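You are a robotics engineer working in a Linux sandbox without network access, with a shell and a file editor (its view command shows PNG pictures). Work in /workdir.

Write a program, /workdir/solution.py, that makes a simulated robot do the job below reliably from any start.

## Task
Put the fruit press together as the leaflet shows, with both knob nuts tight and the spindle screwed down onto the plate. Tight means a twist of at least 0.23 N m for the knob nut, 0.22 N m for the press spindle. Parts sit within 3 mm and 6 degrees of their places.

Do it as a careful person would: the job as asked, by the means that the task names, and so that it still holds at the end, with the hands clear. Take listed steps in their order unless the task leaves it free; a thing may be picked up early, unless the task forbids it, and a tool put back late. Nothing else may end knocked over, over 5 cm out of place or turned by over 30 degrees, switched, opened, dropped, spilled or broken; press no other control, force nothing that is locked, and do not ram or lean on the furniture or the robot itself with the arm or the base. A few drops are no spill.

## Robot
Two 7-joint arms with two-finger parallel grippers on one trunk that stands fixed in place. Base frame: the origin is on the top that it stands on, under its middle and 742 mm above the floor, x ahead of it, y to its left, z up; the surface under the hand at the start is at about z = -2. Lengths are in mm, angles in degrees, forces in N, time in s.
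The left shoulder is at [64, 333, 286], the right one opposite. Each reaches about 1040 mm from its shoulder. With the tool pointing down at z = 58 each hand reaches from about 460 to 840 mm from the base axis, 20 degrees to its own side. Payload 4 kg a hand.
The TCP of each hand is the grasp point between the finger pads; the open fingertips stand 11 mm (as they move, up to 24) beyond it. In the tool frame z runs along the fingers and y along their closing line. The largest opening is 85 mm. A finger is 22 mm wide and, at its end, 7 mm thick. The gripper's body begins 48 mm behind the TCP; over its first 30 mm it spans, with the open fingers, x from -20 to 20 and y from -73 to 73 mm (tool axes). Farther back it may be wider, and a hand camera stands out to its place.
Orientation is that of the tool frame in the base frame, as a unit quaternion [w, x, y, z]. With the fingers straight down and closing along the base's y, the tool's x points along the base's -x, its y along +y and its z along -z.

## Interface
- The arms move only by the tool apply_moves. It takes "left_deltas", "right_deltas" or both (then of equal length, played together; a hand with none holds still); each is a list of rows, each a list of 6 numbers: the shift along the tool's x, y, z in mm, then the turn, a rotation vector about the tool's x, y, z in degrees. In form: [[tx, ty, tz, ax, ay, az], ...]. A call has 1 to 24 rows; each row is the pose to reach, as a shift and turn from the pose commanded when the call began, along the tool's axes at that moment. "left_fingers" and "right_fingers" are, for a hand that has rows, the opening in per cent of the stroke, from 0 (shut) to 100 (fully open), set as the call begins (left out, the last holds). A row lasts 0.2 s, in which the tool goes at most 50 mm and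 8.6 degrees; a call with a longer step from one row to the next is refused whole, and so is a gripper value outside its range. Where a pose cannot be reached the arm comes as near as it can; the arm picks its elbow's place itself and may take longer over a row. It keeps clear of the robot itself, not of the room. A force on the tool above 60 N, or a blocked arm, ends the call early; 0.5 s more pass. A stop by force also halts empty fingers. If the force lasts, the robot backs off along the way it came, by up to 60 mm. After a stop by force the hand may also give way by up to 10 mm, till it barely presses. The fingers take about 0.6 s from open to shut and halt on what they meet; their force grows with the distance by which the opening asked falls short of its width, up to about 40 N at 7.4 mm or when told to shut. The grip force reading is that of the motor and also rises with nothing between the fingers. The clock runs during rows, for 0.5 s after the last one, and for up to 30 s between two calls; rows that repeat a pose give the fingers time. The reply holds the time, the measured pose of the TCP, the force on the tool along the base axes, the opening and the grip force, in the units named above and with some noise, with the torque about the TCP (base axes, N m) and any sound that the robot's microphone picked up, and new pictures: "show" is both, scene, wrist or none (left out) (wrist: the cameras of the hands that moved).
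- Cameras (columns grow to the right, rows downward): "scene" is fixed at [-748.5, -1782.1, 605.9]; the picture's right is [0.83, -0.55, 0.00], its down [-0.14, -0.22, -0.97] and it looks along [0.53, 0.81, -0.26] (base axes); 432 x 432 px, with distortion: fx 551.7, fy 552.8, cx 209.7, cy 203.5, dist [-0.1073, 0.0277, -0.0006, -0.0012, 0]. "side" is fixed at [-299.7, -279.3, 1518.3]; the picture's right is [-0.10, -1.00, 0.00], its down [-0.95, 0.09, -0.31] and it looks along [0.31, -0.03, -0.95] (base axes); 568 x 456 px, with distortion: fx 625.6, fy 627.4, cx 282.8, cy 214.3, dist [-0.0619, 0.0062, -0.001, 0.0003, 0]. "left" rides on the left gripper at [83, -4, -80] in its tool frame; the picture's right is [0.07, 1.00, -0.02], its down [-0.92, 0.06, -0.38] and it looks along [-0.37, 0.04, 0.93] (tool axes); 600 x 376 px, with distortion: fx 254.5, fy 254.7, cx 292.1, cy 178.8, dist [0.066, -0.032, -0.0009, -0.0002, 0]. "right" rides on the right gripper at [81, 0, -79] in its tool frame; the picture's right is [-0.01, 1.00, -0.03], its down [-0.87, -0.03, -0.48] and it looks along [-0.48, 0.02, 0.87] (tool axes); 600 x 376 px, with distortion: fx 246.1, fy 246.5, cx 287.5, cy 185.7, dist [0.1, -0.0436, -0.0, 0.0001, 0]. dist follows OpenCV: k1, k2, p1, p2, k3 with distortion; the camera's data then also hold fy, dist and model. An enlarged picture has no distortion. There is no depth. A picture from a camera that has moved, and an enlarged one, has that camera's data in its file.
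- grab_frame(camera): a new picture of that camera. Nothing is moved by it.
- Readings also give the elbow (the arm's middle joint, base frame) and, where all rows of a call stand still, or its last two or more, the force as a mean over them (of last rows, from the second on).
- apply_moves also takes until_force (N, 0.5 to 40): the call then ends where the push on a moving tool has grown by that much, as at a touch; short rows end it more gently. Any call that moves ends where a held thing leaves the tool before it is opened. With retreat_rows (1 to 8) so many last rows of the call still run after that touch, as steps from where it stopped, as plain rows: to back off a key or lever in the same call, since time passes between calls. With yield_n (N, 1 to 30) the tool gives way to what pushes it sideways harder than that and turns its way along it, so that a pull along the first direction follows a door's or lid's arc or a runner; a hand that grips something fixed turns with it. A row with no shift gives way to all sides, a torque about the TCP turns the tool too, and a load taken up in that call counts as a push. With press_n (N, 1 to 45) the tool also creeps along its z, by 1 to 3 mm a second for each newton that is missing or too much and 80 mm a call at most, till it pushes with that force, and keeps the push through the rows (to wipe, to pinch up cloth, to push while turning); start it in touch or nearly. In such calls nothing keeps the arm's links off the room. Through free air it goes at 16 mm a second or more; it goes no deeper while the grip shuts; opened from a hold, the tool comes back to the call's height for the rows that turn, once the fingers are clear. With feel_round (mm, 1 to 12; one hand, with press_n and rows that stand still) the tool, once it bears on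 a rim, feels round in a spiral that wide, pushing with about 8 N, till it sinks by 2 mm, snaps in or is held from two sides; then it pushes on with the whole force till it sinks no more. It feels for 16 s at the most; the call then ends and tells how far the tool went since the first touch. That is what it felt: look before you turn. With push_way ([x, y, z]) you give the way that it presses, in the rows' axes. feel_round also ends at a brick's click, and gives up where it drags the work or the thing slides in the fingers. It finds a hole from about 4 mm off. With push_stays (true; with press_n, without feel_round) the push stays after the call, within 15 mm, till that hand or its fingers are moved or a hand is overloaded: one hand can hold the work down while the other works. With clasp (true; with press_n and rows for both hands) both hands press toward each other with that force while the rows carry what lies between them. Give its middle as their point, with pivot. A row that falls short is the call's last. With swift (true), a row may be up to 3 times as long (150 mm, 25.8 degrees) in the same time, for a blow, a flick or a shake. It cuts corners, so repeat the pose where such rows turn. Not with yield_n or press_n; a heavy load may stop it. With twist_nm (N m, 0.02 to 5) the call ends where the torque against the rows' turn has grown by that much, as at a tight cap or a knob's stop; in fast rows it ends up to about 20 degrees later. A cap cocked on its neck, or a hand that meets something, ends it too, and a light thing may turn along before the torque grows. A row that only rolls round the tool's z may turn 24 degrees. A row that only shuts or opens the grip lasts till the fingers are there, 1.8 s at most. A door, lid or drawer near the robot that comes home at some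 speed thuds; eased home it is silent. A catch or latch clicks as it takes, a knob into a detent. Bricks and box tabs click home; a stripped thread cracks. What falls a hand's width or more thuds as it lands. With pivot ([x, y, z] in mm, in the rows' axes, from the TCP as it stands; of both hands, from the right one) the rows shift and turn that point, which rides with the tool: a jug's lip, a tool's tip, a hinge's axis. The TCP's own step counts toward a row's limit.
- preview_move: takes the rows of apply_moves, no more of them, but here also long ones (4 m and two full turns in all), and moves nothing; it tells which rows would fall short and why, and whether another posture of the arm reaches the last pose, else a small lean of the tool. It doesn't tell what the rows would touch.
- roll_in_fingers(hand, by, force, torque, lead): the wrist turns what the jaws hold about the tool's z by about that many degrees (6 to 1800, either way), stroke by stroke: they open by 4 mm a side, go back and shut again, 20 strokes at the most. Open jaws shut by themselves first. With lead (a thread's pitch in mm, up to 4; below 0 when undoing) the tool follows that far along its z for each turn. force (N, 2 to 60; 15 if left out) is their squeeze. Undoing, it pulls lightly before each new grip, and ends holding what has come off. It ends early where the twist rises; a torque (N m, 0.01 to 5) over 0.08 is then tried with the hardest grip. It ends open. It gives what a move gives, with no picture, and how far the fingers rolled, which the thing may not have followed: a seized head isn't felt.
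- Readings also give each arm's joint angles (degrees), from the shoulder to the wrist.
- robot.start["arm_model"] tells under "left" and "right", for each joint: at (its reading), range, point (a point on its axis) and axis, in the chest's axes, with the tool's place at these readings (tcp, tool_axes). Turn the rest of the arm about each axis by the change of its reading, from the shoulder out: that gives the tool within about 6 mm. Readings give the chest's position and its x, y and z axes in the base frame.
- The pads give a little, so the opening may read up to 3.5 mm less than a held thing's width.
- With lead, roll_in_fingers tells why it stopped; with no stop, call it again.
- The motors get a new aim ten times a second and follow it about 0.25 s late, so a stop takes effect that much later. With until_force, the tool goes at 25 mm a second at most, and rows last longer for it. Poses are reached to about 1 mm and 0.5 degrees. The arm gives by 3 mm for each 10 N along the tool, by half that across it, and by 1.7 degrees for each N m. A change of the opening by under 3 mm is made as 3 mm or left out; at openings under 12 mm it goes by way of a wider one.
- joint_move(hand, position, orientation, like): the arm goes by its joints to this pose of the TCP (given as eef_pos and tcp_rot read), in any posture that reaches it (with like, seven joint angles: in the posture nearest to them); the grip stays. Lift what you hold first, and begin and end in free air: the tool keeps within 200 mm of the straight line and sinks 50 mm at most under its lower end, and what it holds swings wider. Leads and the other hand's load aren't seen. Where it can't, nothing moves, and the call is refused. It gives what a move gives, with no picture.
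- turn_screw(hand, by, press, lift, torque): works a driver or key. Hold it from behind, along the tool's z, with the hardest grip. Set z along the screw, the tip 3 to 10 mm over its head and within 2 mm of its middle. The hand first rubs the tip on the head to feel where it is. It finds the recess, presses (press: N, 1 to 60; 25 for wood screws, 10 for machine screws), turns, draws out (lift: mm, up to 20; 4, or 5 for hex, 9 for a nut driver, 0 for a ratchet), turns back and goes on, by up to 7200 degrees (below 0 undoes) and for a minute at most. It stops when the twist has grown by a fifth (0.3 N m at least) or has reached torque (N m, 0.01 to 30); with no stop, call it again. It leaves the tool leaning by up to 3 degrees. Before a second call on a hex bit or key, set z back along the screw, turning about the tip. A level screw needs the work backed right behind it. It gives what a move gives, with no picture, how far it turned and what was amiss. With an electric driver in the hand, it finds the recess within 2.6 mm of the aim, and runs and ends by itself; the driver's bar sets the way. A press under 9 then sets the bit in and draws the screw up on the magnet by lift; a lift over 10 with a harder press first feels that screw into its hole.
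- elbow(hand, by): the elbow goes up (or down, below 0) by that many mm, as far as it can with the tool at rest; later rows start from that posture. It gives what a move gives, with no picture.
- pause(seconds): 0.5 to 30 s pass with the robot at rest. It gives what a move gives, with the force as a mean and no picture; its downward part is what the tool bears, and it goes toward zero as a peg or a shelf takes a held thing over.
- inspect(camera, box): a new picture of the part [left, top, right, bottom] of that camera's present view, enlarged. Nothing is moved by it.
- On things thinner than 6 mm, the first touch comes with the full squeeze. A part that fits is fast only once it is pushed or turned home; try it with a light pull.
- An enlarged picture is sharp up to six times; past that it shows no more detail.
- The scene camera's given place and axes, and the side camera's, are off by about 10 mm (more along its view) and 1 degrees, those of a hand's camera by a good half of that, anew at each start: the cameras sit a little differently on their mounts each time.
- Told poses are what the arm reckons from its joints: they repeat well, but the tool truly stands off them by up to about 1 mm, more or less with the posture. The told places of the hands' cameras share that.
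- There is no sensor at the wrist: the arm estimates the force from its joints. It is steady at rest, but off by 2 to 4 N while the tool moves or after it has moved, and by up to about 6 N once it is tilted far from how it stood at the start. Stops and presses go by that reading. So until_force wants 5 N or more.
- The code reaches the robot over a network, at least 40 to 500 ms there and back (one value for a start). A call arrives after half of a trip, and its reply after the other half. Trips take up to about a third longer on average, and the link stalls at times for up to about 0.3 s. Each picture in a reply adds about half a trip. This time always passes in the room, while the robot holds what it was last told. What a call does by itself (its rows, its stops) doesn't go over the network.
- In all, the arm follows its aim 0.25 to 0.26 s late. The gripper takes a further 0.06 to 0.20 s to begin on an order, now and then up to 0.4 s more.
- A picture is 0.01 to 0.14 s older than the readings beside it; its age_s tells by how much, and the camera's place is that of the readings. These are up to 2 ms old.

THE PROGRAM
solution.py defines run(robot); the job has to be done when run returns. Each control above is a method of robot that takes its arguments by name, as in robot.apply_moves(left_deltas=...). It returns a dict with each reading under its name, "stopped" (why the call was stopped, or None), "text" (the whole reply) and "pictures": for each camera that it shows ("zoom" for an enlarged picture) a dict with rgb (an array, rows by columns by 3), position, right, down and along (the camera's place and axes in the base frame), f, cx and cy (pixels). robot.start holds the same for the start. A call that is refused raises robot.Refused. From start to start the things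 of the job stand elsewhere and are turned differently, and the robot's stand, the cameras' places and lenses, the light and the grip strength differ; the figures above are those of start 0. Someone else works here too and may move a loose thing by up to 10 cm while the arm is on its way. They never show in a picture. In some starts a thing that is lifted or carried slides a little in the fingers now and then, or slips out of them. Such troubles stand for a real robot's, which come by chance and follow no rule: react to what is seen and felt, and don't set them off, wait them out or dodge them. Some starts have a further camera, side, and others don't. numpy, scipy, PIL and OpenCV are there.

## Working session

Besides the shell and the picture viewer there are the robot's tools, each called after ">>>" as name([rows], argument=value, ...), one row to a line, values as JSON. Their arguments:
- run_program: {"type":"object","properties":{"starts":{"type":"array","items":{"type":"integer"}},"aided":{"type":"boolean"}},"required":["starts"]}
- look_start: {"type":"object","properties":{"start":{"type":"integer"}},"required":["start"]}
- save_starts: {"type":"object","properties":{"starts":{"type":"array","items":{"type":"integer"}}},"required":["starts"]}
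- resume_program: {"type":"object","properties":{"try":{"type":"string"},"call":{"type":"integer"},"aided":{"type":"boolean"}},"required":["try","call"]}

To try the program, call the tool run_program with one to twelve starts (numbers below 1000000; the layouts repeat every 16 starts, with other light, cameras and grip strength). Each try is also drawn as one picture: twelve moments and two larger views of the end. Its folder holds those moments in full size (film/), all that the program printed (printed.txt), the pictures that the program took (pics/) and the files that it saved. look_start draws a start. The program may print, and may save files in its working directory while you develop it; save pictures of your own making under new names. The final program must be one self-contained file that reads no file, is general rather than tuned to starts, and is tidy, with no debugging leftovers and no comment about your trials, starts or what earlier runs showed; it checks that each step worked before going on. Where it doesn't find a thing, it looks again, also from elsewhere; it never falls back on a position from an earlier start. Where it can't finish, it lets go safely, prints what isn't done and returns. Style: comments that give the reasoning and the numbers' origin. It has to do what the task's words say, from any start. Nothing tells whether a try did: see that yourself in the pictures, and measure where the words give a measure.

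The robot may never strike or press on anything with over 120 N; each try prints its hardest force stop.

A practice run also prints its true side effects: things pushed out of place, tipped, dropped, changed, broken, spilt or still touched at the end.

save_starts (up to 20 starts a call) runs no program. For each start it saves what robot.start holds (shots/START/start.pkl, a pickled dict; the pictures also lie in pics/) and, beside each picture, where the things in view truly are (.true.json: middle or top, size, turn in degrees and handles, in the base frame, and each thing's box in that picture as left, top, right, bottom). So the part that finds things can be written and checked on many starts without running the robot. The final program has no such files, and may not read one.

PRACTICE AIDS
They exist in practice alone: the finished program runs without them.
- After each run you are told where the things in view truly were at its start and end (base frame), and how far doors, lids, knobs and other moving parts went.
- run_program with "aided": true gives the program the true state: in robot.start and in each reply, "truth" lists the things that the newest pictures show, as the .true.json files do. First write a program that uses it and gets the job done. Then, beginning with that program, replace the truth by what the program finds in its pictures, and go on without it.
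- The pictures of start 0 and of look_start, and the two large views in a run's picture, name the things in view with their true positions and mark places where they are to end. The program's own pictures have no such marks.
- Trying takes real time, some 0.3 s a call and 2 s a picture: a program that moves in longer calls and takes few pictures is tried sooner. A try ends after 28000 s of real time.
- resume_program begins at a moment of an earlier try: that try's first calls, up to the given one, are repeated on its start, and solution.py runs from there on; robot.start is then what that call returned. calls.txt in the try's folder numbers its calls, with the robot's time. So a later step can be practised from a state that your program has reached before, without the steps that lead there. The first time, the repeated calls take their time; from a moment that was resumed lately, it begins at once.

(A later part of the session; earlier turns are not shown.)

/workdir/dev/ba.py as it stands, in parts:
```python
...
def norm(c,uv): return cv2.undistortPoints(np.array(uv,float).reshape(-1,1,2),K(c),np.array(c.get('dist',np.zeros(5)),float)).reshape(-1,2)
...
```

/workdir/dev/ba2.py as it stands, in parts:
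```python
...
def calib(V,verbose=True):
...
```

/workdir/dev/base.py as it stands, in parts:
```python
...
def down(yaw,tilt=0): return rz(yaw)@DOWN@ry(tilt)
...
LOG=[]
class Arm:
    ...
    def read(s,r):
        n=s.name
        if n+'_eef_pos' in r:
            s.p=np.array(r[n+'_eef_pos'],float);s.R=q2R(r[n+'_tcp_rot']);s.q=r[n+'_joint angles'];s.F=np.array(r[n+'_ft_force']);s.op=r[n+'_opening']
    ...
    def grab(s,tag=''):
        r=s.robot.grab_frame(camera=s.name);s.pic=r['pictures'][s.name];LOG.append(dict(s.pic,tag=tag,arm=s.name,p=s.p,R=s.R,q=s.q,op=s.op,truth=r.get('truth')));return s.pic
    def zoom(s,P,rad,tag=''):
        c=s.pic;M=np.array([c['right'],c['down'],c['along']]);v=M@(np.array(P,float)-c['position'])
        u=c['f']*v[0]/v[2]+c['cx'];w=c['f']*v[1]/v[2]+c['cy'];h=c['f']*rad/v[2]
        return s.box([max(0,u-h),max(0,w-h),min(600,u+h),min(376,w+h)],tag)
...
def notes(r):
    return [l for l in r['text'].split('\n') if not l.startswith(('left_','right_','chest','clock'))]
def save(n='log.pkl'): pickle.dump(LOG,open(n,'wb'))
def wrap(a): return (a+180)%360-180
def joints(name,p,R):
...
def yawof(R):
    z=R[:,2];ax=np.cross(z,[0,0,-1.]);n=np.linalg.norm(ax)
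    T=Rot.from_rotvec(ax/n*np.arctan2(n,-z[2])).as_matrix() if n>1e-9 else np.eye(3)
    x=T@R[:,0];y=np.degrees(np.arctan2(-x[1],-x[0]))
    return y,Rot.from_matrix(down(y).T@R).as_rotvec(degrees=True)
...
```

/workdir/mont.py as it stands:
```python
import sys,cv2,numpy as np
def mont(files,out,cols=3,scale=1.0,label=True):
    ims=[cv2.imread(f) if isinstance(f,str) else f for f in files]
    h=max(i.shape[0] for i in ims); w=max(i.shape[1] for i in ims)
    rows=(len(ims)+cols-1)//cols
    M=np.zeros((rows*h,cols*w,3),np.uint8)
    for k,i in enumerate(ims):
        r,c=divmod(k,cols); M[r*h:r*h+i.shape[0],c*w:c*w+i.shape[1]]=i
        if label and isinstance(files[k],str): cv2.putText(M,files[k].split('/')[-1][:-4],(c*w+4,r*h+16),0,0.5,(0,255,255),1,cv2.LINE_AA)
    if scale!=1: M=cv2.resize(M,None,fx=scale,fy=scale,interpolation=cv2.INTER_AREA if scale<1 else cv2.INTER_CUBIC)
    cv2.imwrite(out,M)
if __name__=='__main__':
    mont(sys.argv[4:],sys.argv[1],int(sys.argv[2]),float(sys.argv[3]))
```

View /workdir/v/a.png

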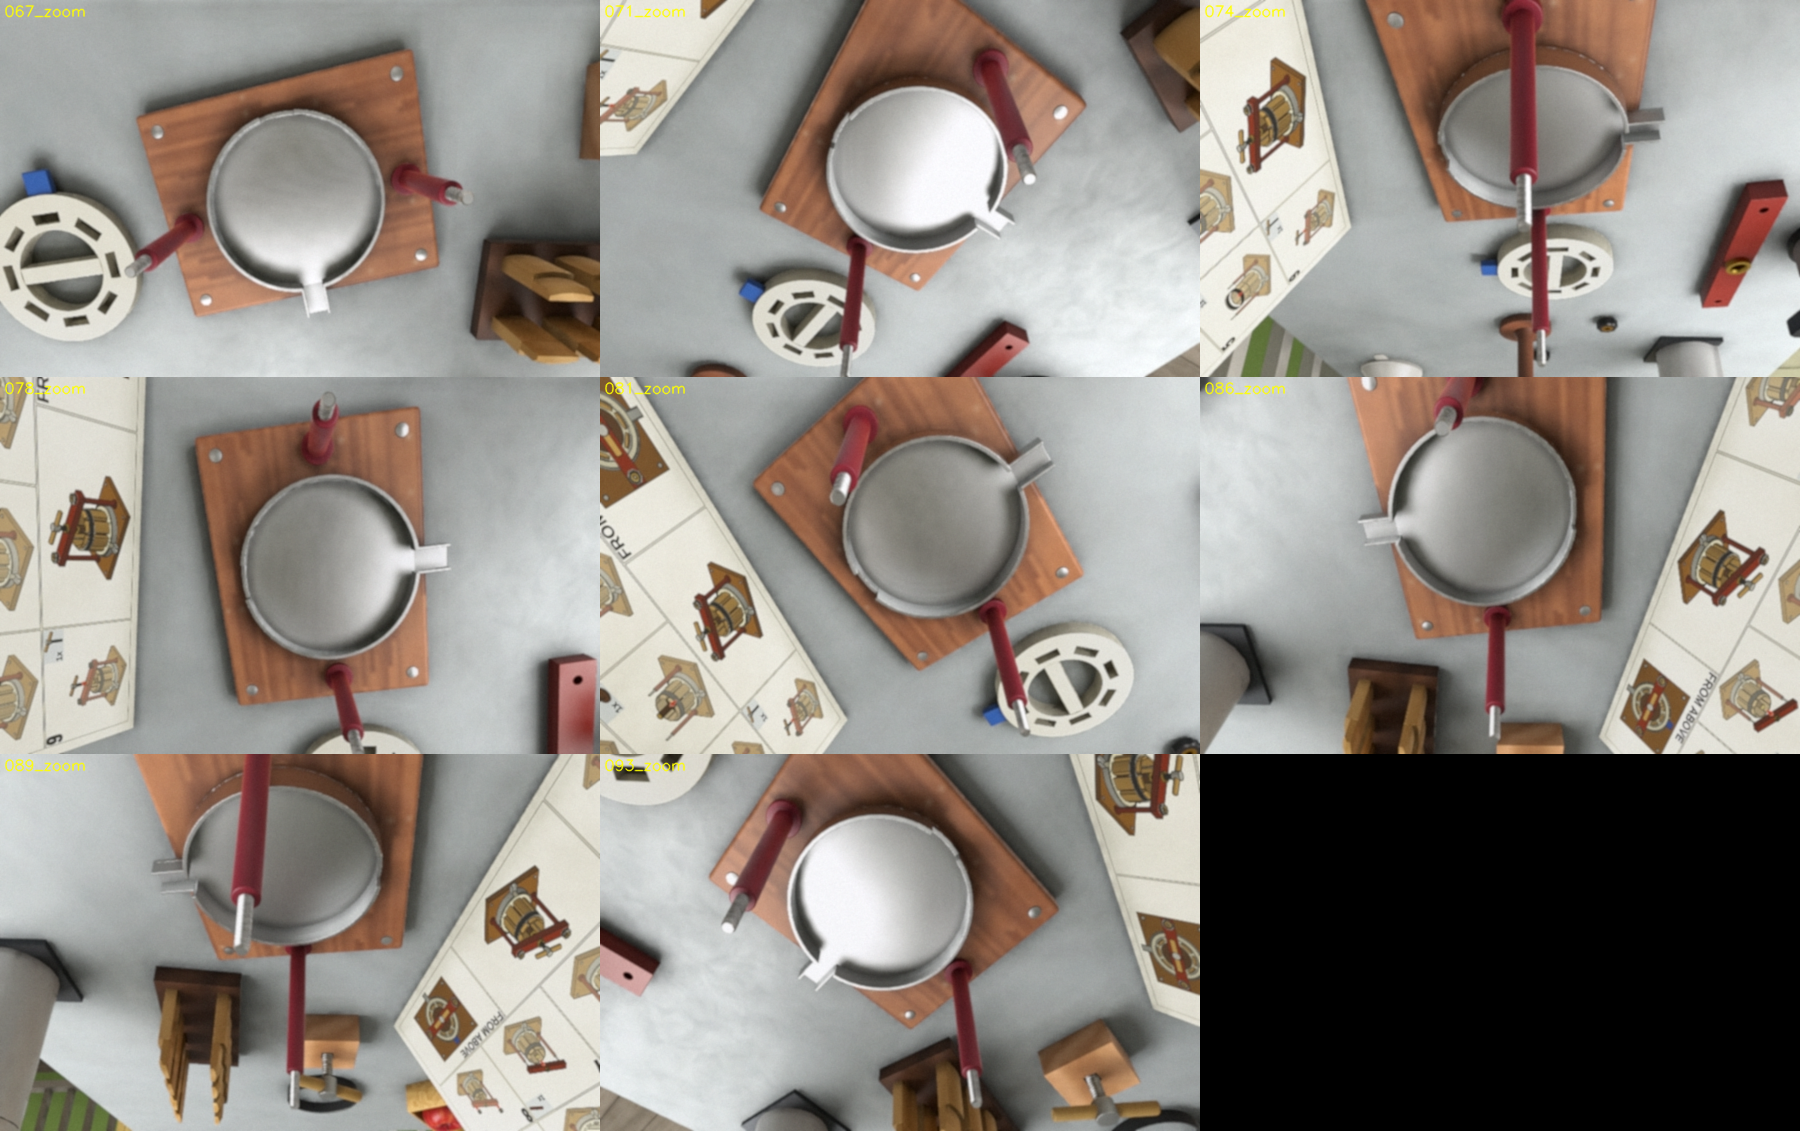

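```bash
cd /workdir; python3 - <<'E'
import pickle,glob,numpy as np
from scipy.spatial.transform import Rotation as Rot
A=[]
for f in glob.glob('shots/*/start.pkl'):
    d=pickle.load(open(f,'rb'))
    for n in('left','right'):
        c=d['pictures'][n];q=d[n+'_tcp_rot'];R=Rot.from_quat(q[1:]+q[:1]).as_matrix()
        al=R.T@c['along'];ri=R.T@c['right']
        A.append(np.r_[R.T@(c['position']-d[n+'_eef_pos']),np.degrees(np.arcsin([-al[0],al[1],ri[0]])),c['f'],c['cx'],c['cy'],c['dist'][:2],c['rgb'].shape[:2],d[n+'_joint angles'],d[n+'_eef_pos'][2]])
np.set_printoptions(suppress=True,precision=2,linewidth=200)
A=np.array(A);print(A.min(0));print(A.mean(0));print(A.max(0))
E
cat > dev/e4.py <<'E'
def both(robot,arms,plans,show='none',fingers=None):
    n=max(len(p) for p in plans)+2
    plans=[p+[p[-1]]*(n-len(p)) for p in plans]
    for k in range(0,n,24):
        a={}
        for s,pl in zip(arms,plans):
            part=pl[k:k+24]
            rows=[];prev=np.zeros(3)
            for p,R in part:
                w=Rot.from_matrix(s.cR.T@R).as_rotvec(degrees=True);m=np.linalg.norm(w)
                if m>1e-6:w=min((w*(1+360*j/m) for j in(-1,0,1)),key=lambda v:np.linalg.norm(v-prev))
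                prev=w;rows.append(list(np.r_[s.cR.T@(p-s.cp),w]))
            a[s.name+'_deltas']=rows;s.cp,s.cR=part[-1]
            if fingers is not None:a[s.name+'_fingers']=fingers
        r=robot.apply_moves(**a,show=show if k+24>=n else 'none')
        for s in arms:
            s.read(r)
            if r['stopped'] or np.linalg.norm(s.p-s.cp)>3:print('!!',s.name,s.p-s.cp,notes(r));s.cp,s.cR=s.p.copy(),s.R.copy()
    if show!='none':
        for s in arms:
            s.pic=r['pictures'][s.name];LOG.append(dict(s.pic,tag='survey',arm=s.name,p=s.p,R=s.R,q=s.q,op=s.op,truth=r.get('truth')))
    return r
def plan(s,az,r,z,rel,tilt=(0,0,0)):
    S=np.array([60,330. if s.name=='left' else -330])
    v=s.cp[:2]-S;a0=np.degrees(np.arctan2(v[1],v[0]));y,t=yawof(s.cR);ref=-s.q[6]*(1 if s.name=='left' else -1)
    a=np.r_[a0,np.linalg.norm(v),s.cp[2],ref+wrap(y-a0-180-ref),t];b=np.r_[az,r,z,a[3] if rel is None else rel,tilt]
    def pose(c): return np.r_[S+c[1]*np.array([np.cos(np.radians(c[0])),np.sin(np.radians(c[0]))]),c[2]],down(c[0]+c[3]+180)@Rot.from_rotvec(c[4:],degrees=True).as_matrix()
    lim=23 if np.abs(np.delete(b-a,3)).max()<1e-4 else 8.3
    n=1
    while True:
        P=[pose(a+(b-a)*k/n) for k in range(n+1)]
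        if all(np.linalg.norm(u[0]-v[0])<48 and np.degrees(Rot.from_matrix(u[1].T@v[1]).magnitude())<lim for u,v in zip(P,P[1:])):break
        n+=1
    return P[1:]
def run(robot):
    A=[Arm(robot,'left'),Arm(robot,'right')]
    both(robot,A,[[(s.cp+[0,0,max(0,340-s.cp[2])*k/2],s.cR) for k in(1,2)] for s in A])
    both(robot,A,[plan(s,0,330,400,None) for s in A])
    for az,r,z,rels in((50,400,400,(-140,-70,0,70,140)),(0,330,400,(140,70,0,-70,-140)),(-55,360,400,(-140,-70,0,70,140))):
        both(robot,A,[plan(s,az,r,z,None) for s in A])
        for rel in rels: both(robot,A,[plan(s,az,r,z,rel) for s in A],'wrist')
        print([s.q for s in A])
    for az,r,z,rel,t in((-25,300,370,140,(0,-25,0)),(0,400,370,140,(0,22,0)),(25,300,370,140,(0,-25,0)),(0,420,370,140,(-20,10,0))):
        both(robot,A,[plan(s,az,r,z,rel,t) for s in A],'wrist')
    print([s.q for s in A])
    both(robot,A,[plan(s,0,300,340,140) for s in A],fingers=0)
    for s in A:s.grab('fing');s.zoom(s.p+s.R@[11,0,10],25,'fing')
    save()
E
cat dev/base.py dev/e4.py > solution.py
```

```text
[  73.9    -6.4   -80.82   20.7    -4.01   -6.3   208.    282.    176.7     0.05   -0.04  376.    600.    -86.7   -10.1   -42.     28.8   -13.7    77.3  -166.6   295.  ]
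[ 79.64   1.03 -76.56  26.26  -0.12  -0.24 248.54 299.48 187.17   0.08  -0.02 376.   600.    15.38  19.9   10.51  71.07  -0.05  89.99   3.47 357.33]
[ 86.     7.5  -72.9   30.23   3.27   4.99 277.2  316.1  199.3    0.1    0.   376.   600.    83.6   49.2   63.5   96.3   24.8  104.8  144.5  431.2 ]
```

>>> run_program(starts=[4,8,13], aided=true)

```text
start 4: the program crashed; ended at 14 s after 8 calls; force stops 0; side effects: none; picture: runs/007_start4/film.png
truly, at the start (base frame, mm): stave ring middle [606.0, -631.0, 10.0], turned -62.0 degrees; stave middle [197.0, -514.0, 60.0], turned 131.0 degrees; stave middle [228.0, -550.0, 60.0], turned 131.0 degrees; stave middle [259.0, -586.0, 60.0], turned 131.0 degrees; stave middle [291.0, -622.0, 60.0], turned 131.0 degrees; stave middle [242.0, -475.0, 60.0], turned -49.0 degrees; stave middle [273.0, -511.0, 60.0], turned -49.0 degrees; stave middle [305.0, -547.0, 60.0], turned -49.0 degrees; stave middle [336.0, -584.0, 60.0], turned -49.0 degrees; iron hoop middle [247.0, -42.0, 10.0], turned -10.0 degrees; pressing plate middle [146.0, 89.0, 49.0], turned -25.0 degrees; cross beam middle [121.0, -203.0, 15.0], turned -50.0 degrees; knob nut middle [115.0, -4.0, 8.0], turned -67.0 degrees; knob nut middle [69.0, 43.0, 8.0], turned -64.0 degrees; press spindle middle [538.0, -379.0, 51.0], turned 144.0 degrees; leaflet middle [560.0, -97.0, 125.0], turned -44.0 degrees
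truly, at the end (base frame, mm): stave ring middle [606.0, -631.0, 10.0], turned -62.0 degrees; stave middle [197.0, -514.0, 60.0], turned 131.0 degrees; stave middle [228.0, -550.0, 60.0], turned 131.0 degrees; stave middle [259.0, -586.0, 60.0], turned 131.0 degrees; stave middle [291.0, -622.0, 60.0], turned 131.0 degrees; stave middle [242.0, -475.0, 60.0], turned -49.0 degrees; stave middle [273.0, -511.0, 60.0], turned -49.0 degrees; stave middle [305.0, -547.0, 60.0], turned -49.0 degrees; stave middle [336.0, -584.0, 60.0], turned -49.0 degrees; iron hoop middle [247.0, -42.0, 10.0], turned -10.0 degrees; pressing plate middle [146.0, 89.0, 49.0], turned -25.0 degrees; cross beam middle [121.0, -203.0, 15.0], turned -50.0 degrees; knob nut middle [115.0, -4.0, 8.0], turned -67.0 degrees; knob nut middle [69.0, 43.0, 8.0], turned -64.0 degrees; press spindle middle [538.0, -379.0, 51.0], turned 144.0 degrees; leaflet middle [560.0, -97.0, 125.0], turned -44.0 degrees
5   3.4       ] ["left joints allow a turn about the tool's z of: [60.0, -330.0]", "right joints allow a turn about the tool's z of: [60.0, -340.0]", 'the left forearm leant on something, up to 57 N', 'hardest press of base, trunk or arm so far: 66 N', 'stops so far: 4', 'stopped in row 5 (left hand): the arm was blocked (forearm on something outside); the commanded pose is now the measured one']
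!! right [ 17.38495613 -24.41777725  -1.1       ] ["left joints allow a turn about the tool's z of: [60.0, -330.0]", "right joints allow a turn about the tool's z of: [60.0, -340.0]", 'the left forearm leant on something, up to 57 N', 'hardest press of base, trunk or arm so far: 66 N', 'stops so far: 4', 'stopped in row 5 (left hand): the arm was blocked (forearm on something outside); the commanded pose is now the measured one']
!! left [ 54.68495613 -67.31777725   2.9       ] ["left joints allow a turn about the tool's z of: [100.0, -290.0]", "right joints allow a turn about the tool's z of: [100.0, -300.0]", 'the left forearm leant on something, up to 67 N', 'hardest press of base, trunk or arm so far: 66 N', 'stops so far: 5', 'stopped in row 7 (left hand): the arm was blocked (forearm on something outside); the commanded pose is now the measured one']
!! right [ 14.08495613 -18.81777725  -1.1       ] ["left joints allow a turn about the tool's z of: [100.0, -290.0]", "right joints allow a turn about the tool's z of: [100.0, -300.0]", 'the left forearm leant on something, up to 67 N', 'hardest press of base, trunk or arm so far: 66 N', 'stops so far: 5', 'stopped in row 7 (left hand): the arm was blocked (forearm on something outside); the commanded pose is now the measured one']
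Traceback (most recent call last):
  File "solution.py", line 142, in run
    for rel in rels: both(robot,A,[plan(s,az,r,z,rel) for s in A],'wrist')
                     ~~~~^^^^^^^^^^^^^^^^^^^^^^^^^^^^^^^^^^^^^^^^^^^^^^^^^
  File "solution.py", line 116, in both
    r=robot.apply_moves(**a,show=show if k+24>=n else 'none')
Refused: row 1 steps farther than a row can; nothing moved

start 8: the program ran to its end; ended at 59 s after 29 calls; force stops 0; side effects: none; picture: runs/007_start8/film.png
truly, at the start (base frame, mm): stave ring middle [322.0, 58.0, 3.0], turned -86.0 degrees; stave middle [230.0, -349.0, 51.0], turned 84.0 degrees; stave middle [225.0, -395.0, 51.0], turned 84.0 degrees; stave middle [221.0, -441.0, 51.0], turned 80.0 degrees; stave middle [216.0, -487.0, 51.0], turned 84.0 degrees; stave middle [288.0, -355.0, 51.0], turned -96.0 degrees; stave middle [283.0, -401.0, 51.0], turned -96.0 degrees; stave middle [278.0, -447.0, 51.0], turned -96.0 degrees; stave middle [274.0, -493.0, 51.0], turned -96.0 degrees; iron hoop middle [414.0, -638.0, 3.0], turned -47.0 degrees; pressing plate middle [336.0, 247.0, 40.0], turned -30.0 degrees; cross beam middle [108.0, 28.0, 7.0], turned -80.0 degrees; knob nut middle [214.0, 224.0, 1.0], turned -53.0 degrees; knob nut middle [301.0, 355.0, 1.0], turned -95.0 degrees; press spindle middle [409.0, -445.0, 42.0], turned 148.0 degrees; leaflet middle [613.0, -226.0, 126.0], turned -97.0 degrees
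truly, at the end (base frame, mm): stave ring middle [322.0, 58.0, 3.0], turned -86.0 degrees; stave middle [230.0, -349.0, 51.0], turned 84.0 degrees; stave middle [225.0, -395.0, 51.0], turned 84.0 degrees; stave middle [221.0, -441.0, 51.0], turned 80.0 degrees; stave middle [216.0, -487.0, 51.0], turned 84.0 degrees; stave middle [288.0, -355.0, 51.0], turned -96.0 degrees; stave middle [283.0, -401.0, 51.0], turned -96.0 degrees; stave middle [278.0, -447.0, 51.0], turned -96.0 degrees; stave middle [274.0, -493.0, 51.0], turned -96.0 degrees; iron hoop middle [414.0, -638.0, 3.0], turned -47.0 degrees; pressing plate middle [336.0, 247.0, 40.0], turned -30.0 degrees; cross beam middle [108.0, 28.0, 7.0], turned -80.0 degrees; knob nut middle [214.0, 224.0, 1.0], turned -53.0 degrees; knob nut middle [301.0, 355.0, 1.0], turned -95.0 degrees; press spindle middle [409.0, -445.0, 42.0], turned 148.0 degrees; spindle block middle [409.0, -445.0, 12.0], turned -89.0 degrees
[[-3.0, 47.2, 116.4, 77.6, -47.6, 117.7, -87.9], [8.9, 50.2, -113.4, 74.8, 52.6, 117.3, 88.3]]
[[43.0, 1.4, 45.2, 88.5, -1.1, 90.7, 142.1], [-10.3, 2.5, -10.7, 87.0, 0.5, 90.6, -140.3]]
[[106.5, 47.2, 122.8, 84.3, -44.0, 117.5, -82.1], [-101.1, 48.5, -116.8, 81.4, 47.9, 115.7, 84.4]]
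[[66.4, 46.0, 107.8, 85.3, -29.9, 89.6, -105.1], [-60.6, 49.6, -104.8, 82.4, 34.9, 89.6, 104.8]]

start 13: the program crashed; ended at 49 s after 20 calls; force stops 1, the hardest at 68 N; side effects: none; picture: runs/007_start13/film.png
truly, at the start (base frame, mm): stave ring middle [611.0, 359.0, 8.0], turned -158.0 degrees; stave middle [151.0, 300.0, 57.0], turned 70.0 degrees; stave middle [135.0, 256.0, 57.0], turned 70.0 degrees; stave middle [119.0, 211.0, 57.0], turned 70.0 degrees; stave middle [103.0, 167.0, 57.0], turned 73.0 degrees; stave middle [206.0, 280.0, 57.0], turned -110.0 degrees; stave middle [190.0, 236.0, 57.0], turned -110.0 degrees; stave middle [174.0, 191.0, 57.0], turned -110.0 degrees; stave middle [158.0, 147.0, 57.0], turned -110.0 degrees; iron hoop middle [116.0, -191.0, 8.0], turned -171.0 degrees; pressing plate middle [679.0, 495.0, 46.0], turned -103.0 degrees; cross beam middle [405.0, 526.0, 12.0], turned -143.0 degrees; knob nut middle [591.0, 575.0, 6.0], turned -139.0 degrees; knob nut middle [582.0, 687.0, 6.0], turned -178.0 degrees; press spindle middle [314.0, 67.0, 48.0], turned -64.0 degrees; spindle block middle [314.0, 67.0, 17.0], turned -166.0 degrees
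truly, at the end (base frame, mm): stave ring middle [611.0, 359.0, 8.0], turned -158.0 degrees; stave middle [151.0, 300.0, 57.0], turned 70.0 degrees; stave middle [135.0, 256.0, 57.0], turned 70.0 degrees; stave middle [119.0, 211.0, 57.0], turned 70.0 degrees; stave middle [103.0, 167.0, 57.0], turned 73.0 degrees; stave middle [206.0, 280.0, 57.0], turned -110.0 degrees; stave middle [190.0, 236.0, 57.0], turned -110.0 degrees; stave middle [174.0, 191.0, 57.0], turned -110.0 degrees; stave middle [158.0, 147.0, 57.0], turned -110.0 degrees; iron hoop middle [116.0, -191.0, 8.0], turned -171.0 degrees; pressing plate middle [679.0, 495.0, 46.0], turned -103.0 degrees; cross beam middle [405.0, 526.0, 12.0], turned -143.0 degrees; knob nut middle [591.0, 575.0, 6.0], turned -139.0 degrees; knob nut middle [582.0, 687.0, 6.0], turned -178.0 degrees; press spindle middle [314.0, 67.0, 48.0], turned -64.0 degrees; cider apple middle [269.0, -479.0, 35.0], turned -130.0 degrees
 the tool's z of: [50.0, -300.0]", "right joints allow a turn about the tool's z of: [50.0, -300.0]", 'the right forearm leant on something, up to 45 N', 'hardest press of base, trunk or arm so far: 63 N', 'stops so far: 4', 'stopped in row 3 (right hand): the arm was blocked; the commanded pose is now the measured one']
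!! right [57.71248291 57.59473594  4.6       ] ["left joints allow a turn about the tool's z of: [50.0, -300.0]", "right joints allow a turn about the tool's z of: [50.0, -300.0]", 'the right forearm leant on something, up to 45 N', 'hardest press of base, trunk or arm so far: 63 N', 'stops so far: 4', 'stopped in row 3 (right hand): the arm was blocked; the commanded pose is now the measured one']
!! left [0.71248291 0.09473594 0.3       ] ["left joints allow a turn about the tool's z of: [120.0, -230.0]", "right joints allow a turn about the tool's z of: [130.0, -220.0]", 'the right forearm leant on something, up to 41 N', 'hardest press of base, trunk or arm so far: 63 N', 'stops so far: 5, the hardest at 68 N', 'stopped in row 11 (right hand): the force on the tool passed its limit at 68 N (the readings are from after the stop); the commanded pose is now the measured one']
!! right [-4.58751709 58.29473594  4.2       ] ["left joints allow a turn about the tool's z of: [120.0, -230.0]", "right joints allow a turn about the tool's z of: [130.0, -220.0]", 'the right forearm leant on something, up to 41 N', 'hardest press of base, trunk or arm so far: 63 N', 'stops so far: 5, the hardest at 68 N', 'stopped in row 11 (right hand): the force on the tool passed its limit at 68 N (the readings are from after the stop); the commanded pose is now the measured one']
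Traceback (most recent call last):
  File "solution.py", line 142, in run
    for rel in rels: both(robot,A,[plan(s,az,r,z,rel) for s in A],'wrist')
                     ~~~~^^^^^^^^^^^^^^^^^^^^^^^^^^^^^^^^^^^^^^^^^^^^^^^^^
  File "solution.py", line 116, in both
    r=robot.apply_moves(**a,show=show if k+24>=n else 'none')
Refused: row 1 steps farther than a row can; nothing moved
```

```bash
cd /workdir; du -sh runs/*; df -h . | tail -1
```

```text
8.9M	runs/002_start2
12M	runs/004_start8
54M	runs/005_start8
4.4M	runs/006_start8
14M	runs/007_start13
6.4M	runs/007_start4
46M	runs/007_start8
/dev/vda        252G  1.6G   80G   2% /
```

```bash
cd /workdir; for s in 4 13; do sed -E 's/"(left|right) joints allow[^"]*",?//g' runs/007_start$s/printed.txt | cut -c1-420 | head -7; cat runs/007_start$s/calls.txt | tr '\n' ';'; echo; done; python3 mont.py v/a.png 4 0.9 runs/007_start4/film/{03,06,09,11}* runs/007_start13/film/{03,06,09,11}*
```

```text
!! left [ 50.48495613 -76.11777725   3.3       ] [  'the left forearm leant on something, up to 22 N', 'stops so far: 1', 'stopped in row 9 (left hand): the arm was blocked (hand on something outside); the commanded pose is now the measured one']
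!! right [ 28.98495613 -44.41777725   0.3       ] [  'the left forearm leant on something, up to 22 N', 'stops so far: 1', 'stopped in row 9 (left hand): the arm was blocked (hand on something outside); the commanded pose is now the measured one']
!! left [ 50.58495613 -72.21777725   3.3       ] [  'the left forearm leant on something, up to 55 N', 'hardest press of base, trunk or arm so far: 49 N', 'stops so far: 2', 'stopped in row 3 (left hand): the arm was blocked (forearm on something outside); the commanded pose is now the measured one']
!! right [ 24.38495613 -33.61777725  -1.        ] [  'the left forearm leant on something, up to 55 N', 'hardest press of base, trunk or arm so far: 49 N', 'stops so far: 2', 'stopped in row 3 (left hand): the arm was blocked (forearm on something outside); the commanded pose is now the measured one']
!! left [ 52.38495613 -71.71777725   3.7       ] [  'the left forearm leant on something, up to 67 N', 'hardest press of base, trunk or arm so far: 66 N', 'stops so far: 3', 'stopped in row 4 (left hand): the arm was blocked (forearm on something outside); the commanded pose is now the measured one']
!! right [ 20.58495613 -29.21777725  -0.5       ] [  'the left forearm leant on something, up to 67 N', 'hardest press of base, trunk or arm so far: 66 N', 'stops so far: 3', 'stopped in row 4 (left hand): the arm was blocked (forearm on something outside); the commanded pose is now the measured one']
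!! left [ 53.08495613 -72.41777725   3.4       ] [  'the left forearm leant on something, up to 57 N', 'hardest press of base, trunk or arm so far: 66 N', 'stops so far: 4', 'stopped in row 5 (left hand): the arm was blocked (forearm on something outside); the commanded pose is now the measured one']
1 1.4 s apply_moves;2 4.5 s apply_moves;3 6.8 s apply_moves;4 7.9 s apply_moves;5 9.4 s apply_moves;6 11.1 s apply_moves;7 13.3 s apply_moves;
[[2.7, 29.9, 92.8, 77.7, -30.8, 102.2, -106.4], [3.3, 33.3, -88.2, 74.5, 34.1, 101.9, 107.0]]
[[49.5, 1.5, 52.2, 88.5, -1.3, 90.7, 142.5], [-8.9, 2.3, -9.1, 87.3, 0.4, 90.3, -140.0]]
!! left [ 8.71248291  9.19473594 -0.8       ] [  'the right forearm leant on something, up to 49 N', 'hardest press of base, trunk or arm so far: 44 N', 'stops so far: 1', 'stopped in row 10 (right hand): the arm was blocked (forearm on something outside); the commanded pose is now the measured one']
!! right [60.31248291 56.49473594  3.1       ] [  'the right forearm leant on something, up to 49 N', 'hardest press of base, trunk or arm so far: 44 N', 'stops so far: 1', 'stopped in row 10 (right hand): the arm was blocked (forearm on something outside); the commanded pose is now the measured one']
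!! left [2.11248291 1.09473594 0.5       ] [  'the right forearm leant on something, up to 57 N', 'hardest press of base, trunk or arm so far: 54 N', 'stops so far: 2', 'stopped in row 3 (right hand): the arm was blocked (forearm on something outside); the commanded pose is now the measured one']
!! right [61.71248291 55.59473594  4.3       ] [  'the right forearm leant on something, up to 57 N', 'hardest press of base, trunk or arm so far: 54 N', 'stops so far: 2', 'stopped in row 3 (right hand): the arm was blocked (forearm on something outside); the commanded pose is now the measured one']
!! left [ 1.71248291  0.49473594 -0.2       ] [  'the right forearm leant on something, up to 64 N', 'hardest press of base, trunk or arm so far: 63 N', 'stops so far: 3', 'stopped in row 3 (right hand): the arm was blocked (forearm on something outside); the commanded pose is now the measured one']
1 1.5 s apply_moves;2 4.5 s apply_moves;3 7.3 s apply_moves;4 13.7 s apply_moves;5 16.2 s apply_moves;6 18.6 s apply_moves;7 21.1 s apply_moves;8 23.6 s apply_moves;9 26.6 s apply_moves;10 28.0 s apply_moves;11 30.3 s apply_moves;12 33.0 s apply_moves;13 35.8 s apply_moves;14 38.4 s apply_moves;15 41.3 s apply_moves;16 42.5 s apply_moves;17 44.1 s apply_moves;18 45.6 s apply_moves;19 48.7 s apply_moves;
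```

View /workdir/v/a.png

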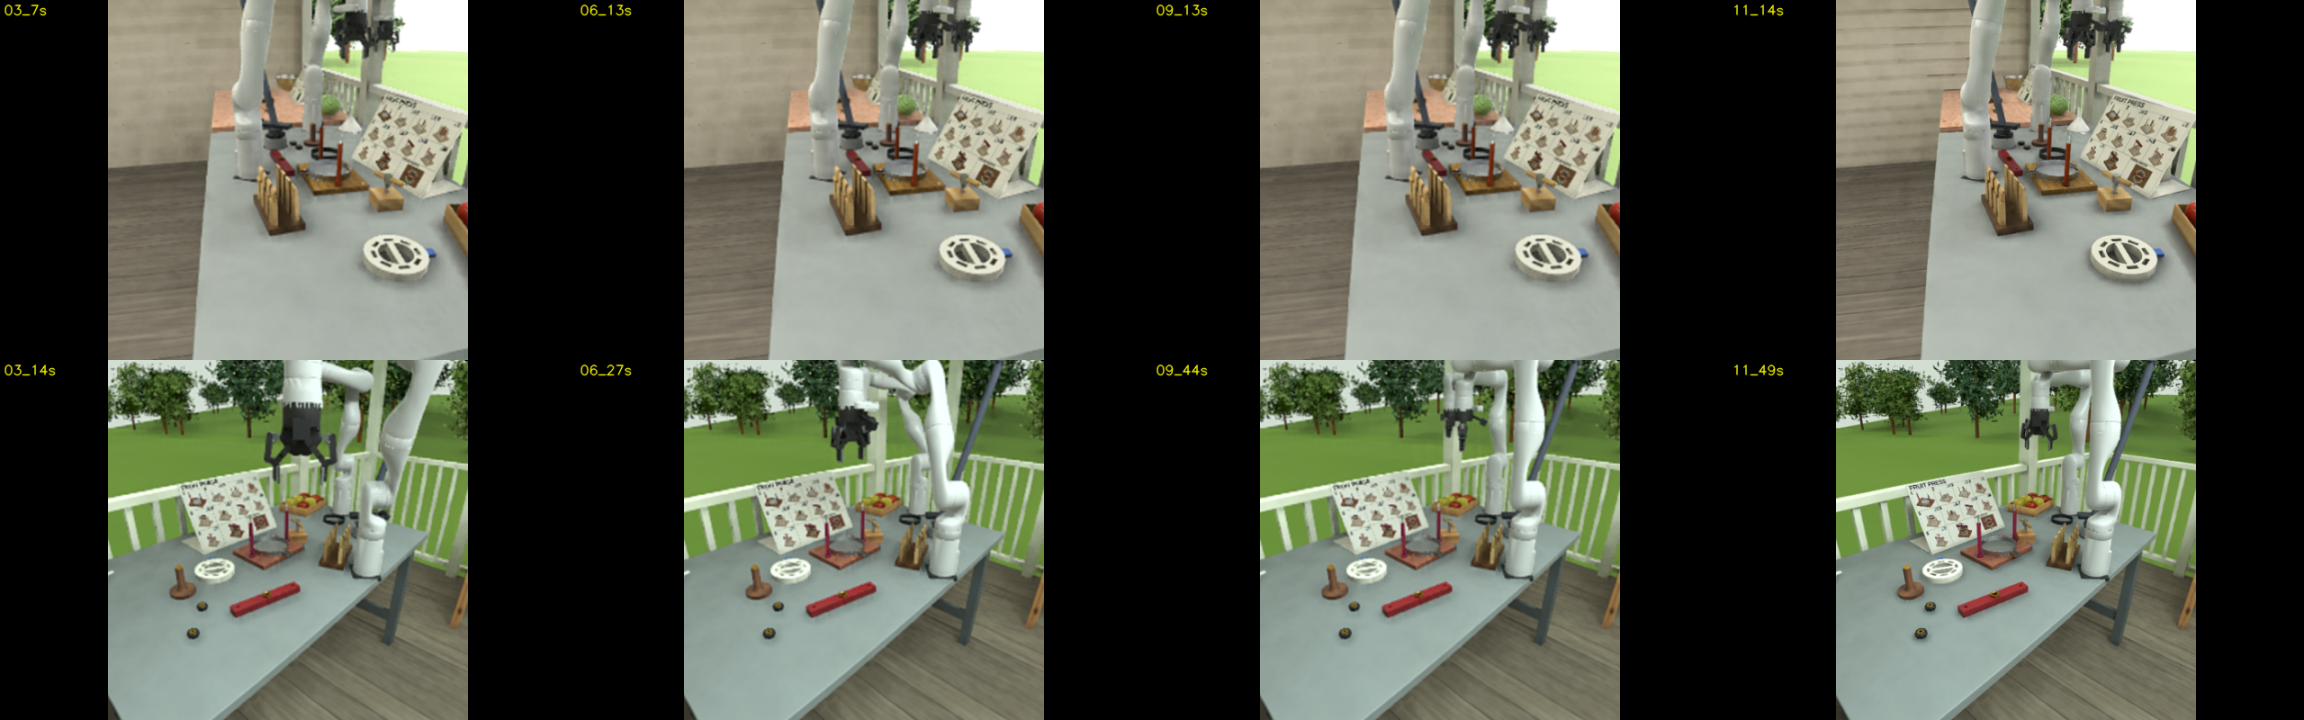

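```bash
cd /workdir/dev; python3 - <<'E'
import pickle,numpy as np
from ba2 import *
L=pickle.load(open('../runs/007_start8/log.pkl','rb'))
for c in L:
    if c['arm']=='right':print(c['p'].round(),c['q'])
import time
for a in('left','right'):
    V=[c for c in L if c['arm']==a and c['tag']=='survey']
    t=time.time();calib(V,False);print(time.time()-t);calib(V[5:10]+V[15:],False);calib(V[0:5]+V[10:],False)
import sys;sys.path.append('..')
from mont import mont
mont([c['rgb'][:,:,::-1] for c in L if c['arm']=='right'][3:15],'../v/a.png',3)
E
```

```text
[317. -24. 400.] [21.3, 15.6, -39.9, 74.9, 10.0, 93.2, -149.5]
[317. -23. 400.] [8.5, 21.6, -63.7, 74.5, 19.3, 95.2, -88.5]
[317. -24. 400.] [3.3, 31.9, -85.8, 74.4, 32.3, 101.0, -31.5]
[317. -24. 400.] [6.0, 44.9, -105.7, 74.6, 46.8, 111.6, 24.1]
[317. -23. 400.] [8.9, 50.2, -113.4, 74.8, 52.6, 117.3, 88.3]
[ 390. -330.  400.] [-58.5, 36.4, -108.5, 85.9, 35.4, 104.2, 95.9]
[ 390. -330.  400.] [-58.4, 8.0, -66.7, 85.9, 7.4, 91.1, 61.9]
[ 390. -330.  400.] [-16.1, 2.8, -16.9, 86.7, 0.8, 90.7, -0.9]
[ 390. -330.  399.] [-13.1, 2.8, -13.8, 86.7, 0.7, 90.8, -70.7]
[ 390. -330.  400.] [-10.3, 2.5, -10.7, 87.0, 0.5, 90.6, -140.3]
[ 267. -624.  400.] [-39.3, 6.0, 18.2, 83.3, -1.8, 91.1, -137.6]
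[ 266. -625.  400.] [-81.7, 8.2, -31.7, 81.9, 4.4, 91.2, -74.4]
[ 267. -625.  400.] [-109.1, 18.9, -76.1, 81.2, 18.6, 94.0, -20.0]
[ 267. -625.  400.] [-109.7, 33.2, -98.4, 81.3, 33.6, 101.8, 32.6]
[ 267. -625.  400.] [-101.1, 48.5, -116.8, 81.4, 47.9, 115.7, 84.4]
[ 332. -456.  370.] [-98.2, 27.5, -127.1, 110.0, 46.3, 91.4, 81.6]
[ 460. -329.  369.] [-42.3, 47.8, -87.2, 65.1, 28.1, 111.9, 106.1]
[ 332. -203.  370.] [-59.5, 22.4, -129.7, 110.2, 42.3, 84.9, 89.0]
[ 480. -330.  369.] [-60.6, 49.6, -104.8, 82.4, 34.9, 89.6, 104.8]
[ 360. -330.  340.] [-67.1, 35.2, -109.3, 100.3, 33.0, 92.3, 95.4]
[ 360. -330.  340.] [-67.1, 35.2, -109.3, 100.3, 33.0, 92.3, 95.4]
[ 2.21 -5.07  7.77 -0.56  0.27  0.21] 3690 10316 1.42 [0.06 0.12 0.12 0.01 0.01 0.01]
5.13764500617981
[ 1.97 -4.68  7.53 -0.51  0.3   0.17] 932 2565 1.53 [0.14 0.28 0.18 0.03 0.02 0.02]
[ 2.03 -5.68  7.68 -0.63  0.3   0.19] 1856 5209 1.35 [0.08 0.2  0.16 0.02 0.01 0.01]
[-2.22 -2.98  1.1  -0.3  -0.27 -0.7 ] 6327 13729 1.37 [0.04 0.08 0.07 0.01 0.01 0.01]
3.758432626724243
[-1.78 -2.23  1.59 -0.21 -0.37 -0.58] 3530 5828 1.23 [0.07 0.12 0.09 0.01 0.01 0.01]
[-2.69 -2.43  0.25 -0.27 -0.23 -0.68] 2486 6058 1.43 [0.09 0.18 0.12 0.02 0.01 0.01]
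```

View /workdir/v/a.png

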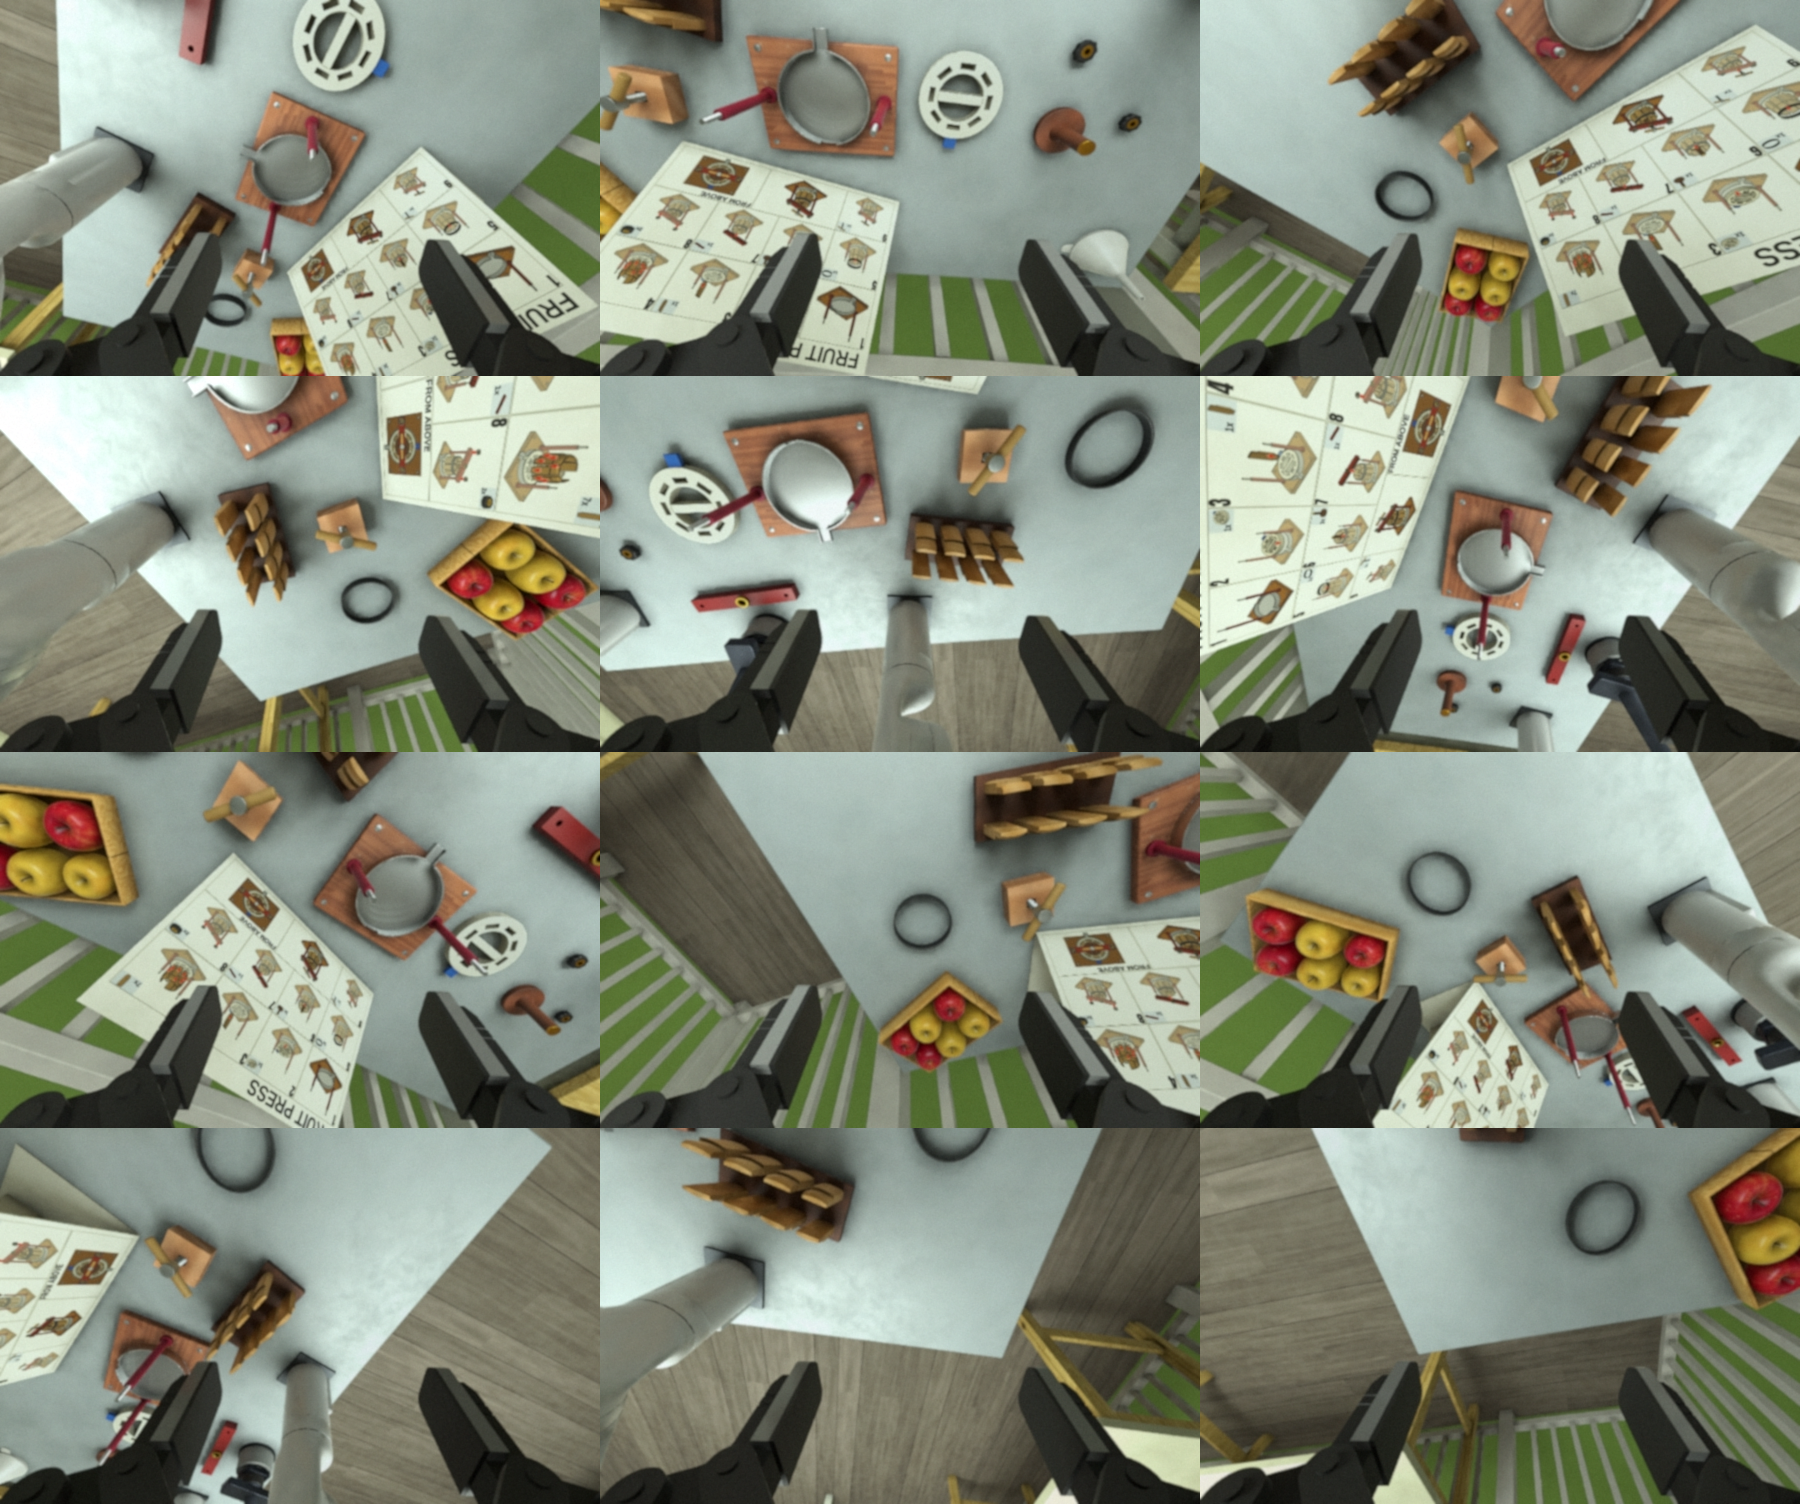

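```bash
cd /workdir; sed -i '/^def run/,$d' dev/e4.py; cat dev/e4.py >> dev/base.py; cat >> dev/base.py <<'E'
def quat(R):
    q=Rot.from_matrix(R).as_quat();return [q[3],q[0],q[1],q[2]]
def jm(a,p,R):
    r=a.robot.joint_move(hand=a.name,position=list(map(float,p)),orientation=quat(R),like=list(joints(a.name,p,R)));a.cp,a.cR=np.array(p,float),R;a.read(r);return r
E
cat > dev/e5.py <<'E'
def run(robot):
    A=[Arm(robot,'left'),Arm(robot,'right')]
    main=A[0] if np.mean([t['centre'][1] for t in robot.start['truth']])>0 else A[1]
    both(robot,A,[[(s.cp+[0,0,max(0,330-s.cp[2])*k/2],s.cR) for k in(1,2)] for s in A])
    jm(A[1],*plan(A[1],0,312,400,-140)[-1]);r=jm(A[0],*plan(A[0],-55,312,400,-140 if A[0].q[6]>0 else 140)[-1])
    print(r['clock'],[s.q for s in A])
    sg=[-np.sign(A[0].q[6]),np.sign(A[1].q[6])]
    for azs in((-55,0),(0,55)):
        for s,az in zip(A,azs):
            if azs[0]==0:jm(s,*plan(s,az,312,400,None)[-1])
        for rel in (140,70,0,-70,-140):
            both(robot,A,[plan(s,az,312,400,rel*g) for s,az,g in zip(A,azs,sg)],'wrist')
            if rel==0:
                for r_,z,t in((380,400,-20),(240,370,25),(312,400,0)):
                    both(robot,A,[plan(s,az,r_,z,0,(0,t,0)) for s,az in zip(A,azs)],'wrist' if t else 'none')
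        sg=[-g for g in sg]
        print([s.q for s in A])
    az=55 if main is A[0] else -55;g=sg[A.index(main)]
    jm(main,*plan(main,az,312,400,100*g)[-1])
    for rel in (100,0,-100):both(robot,[main],[plan(main,az,312,400,rel*g)],'wrist')
    for c in LOG:c['rgb']=cv2.imencode('.png',c['rgb'])[1]
    save()
E
cat dev/base.py dev/e5.py > solution.py
```

```text
(no output)
```

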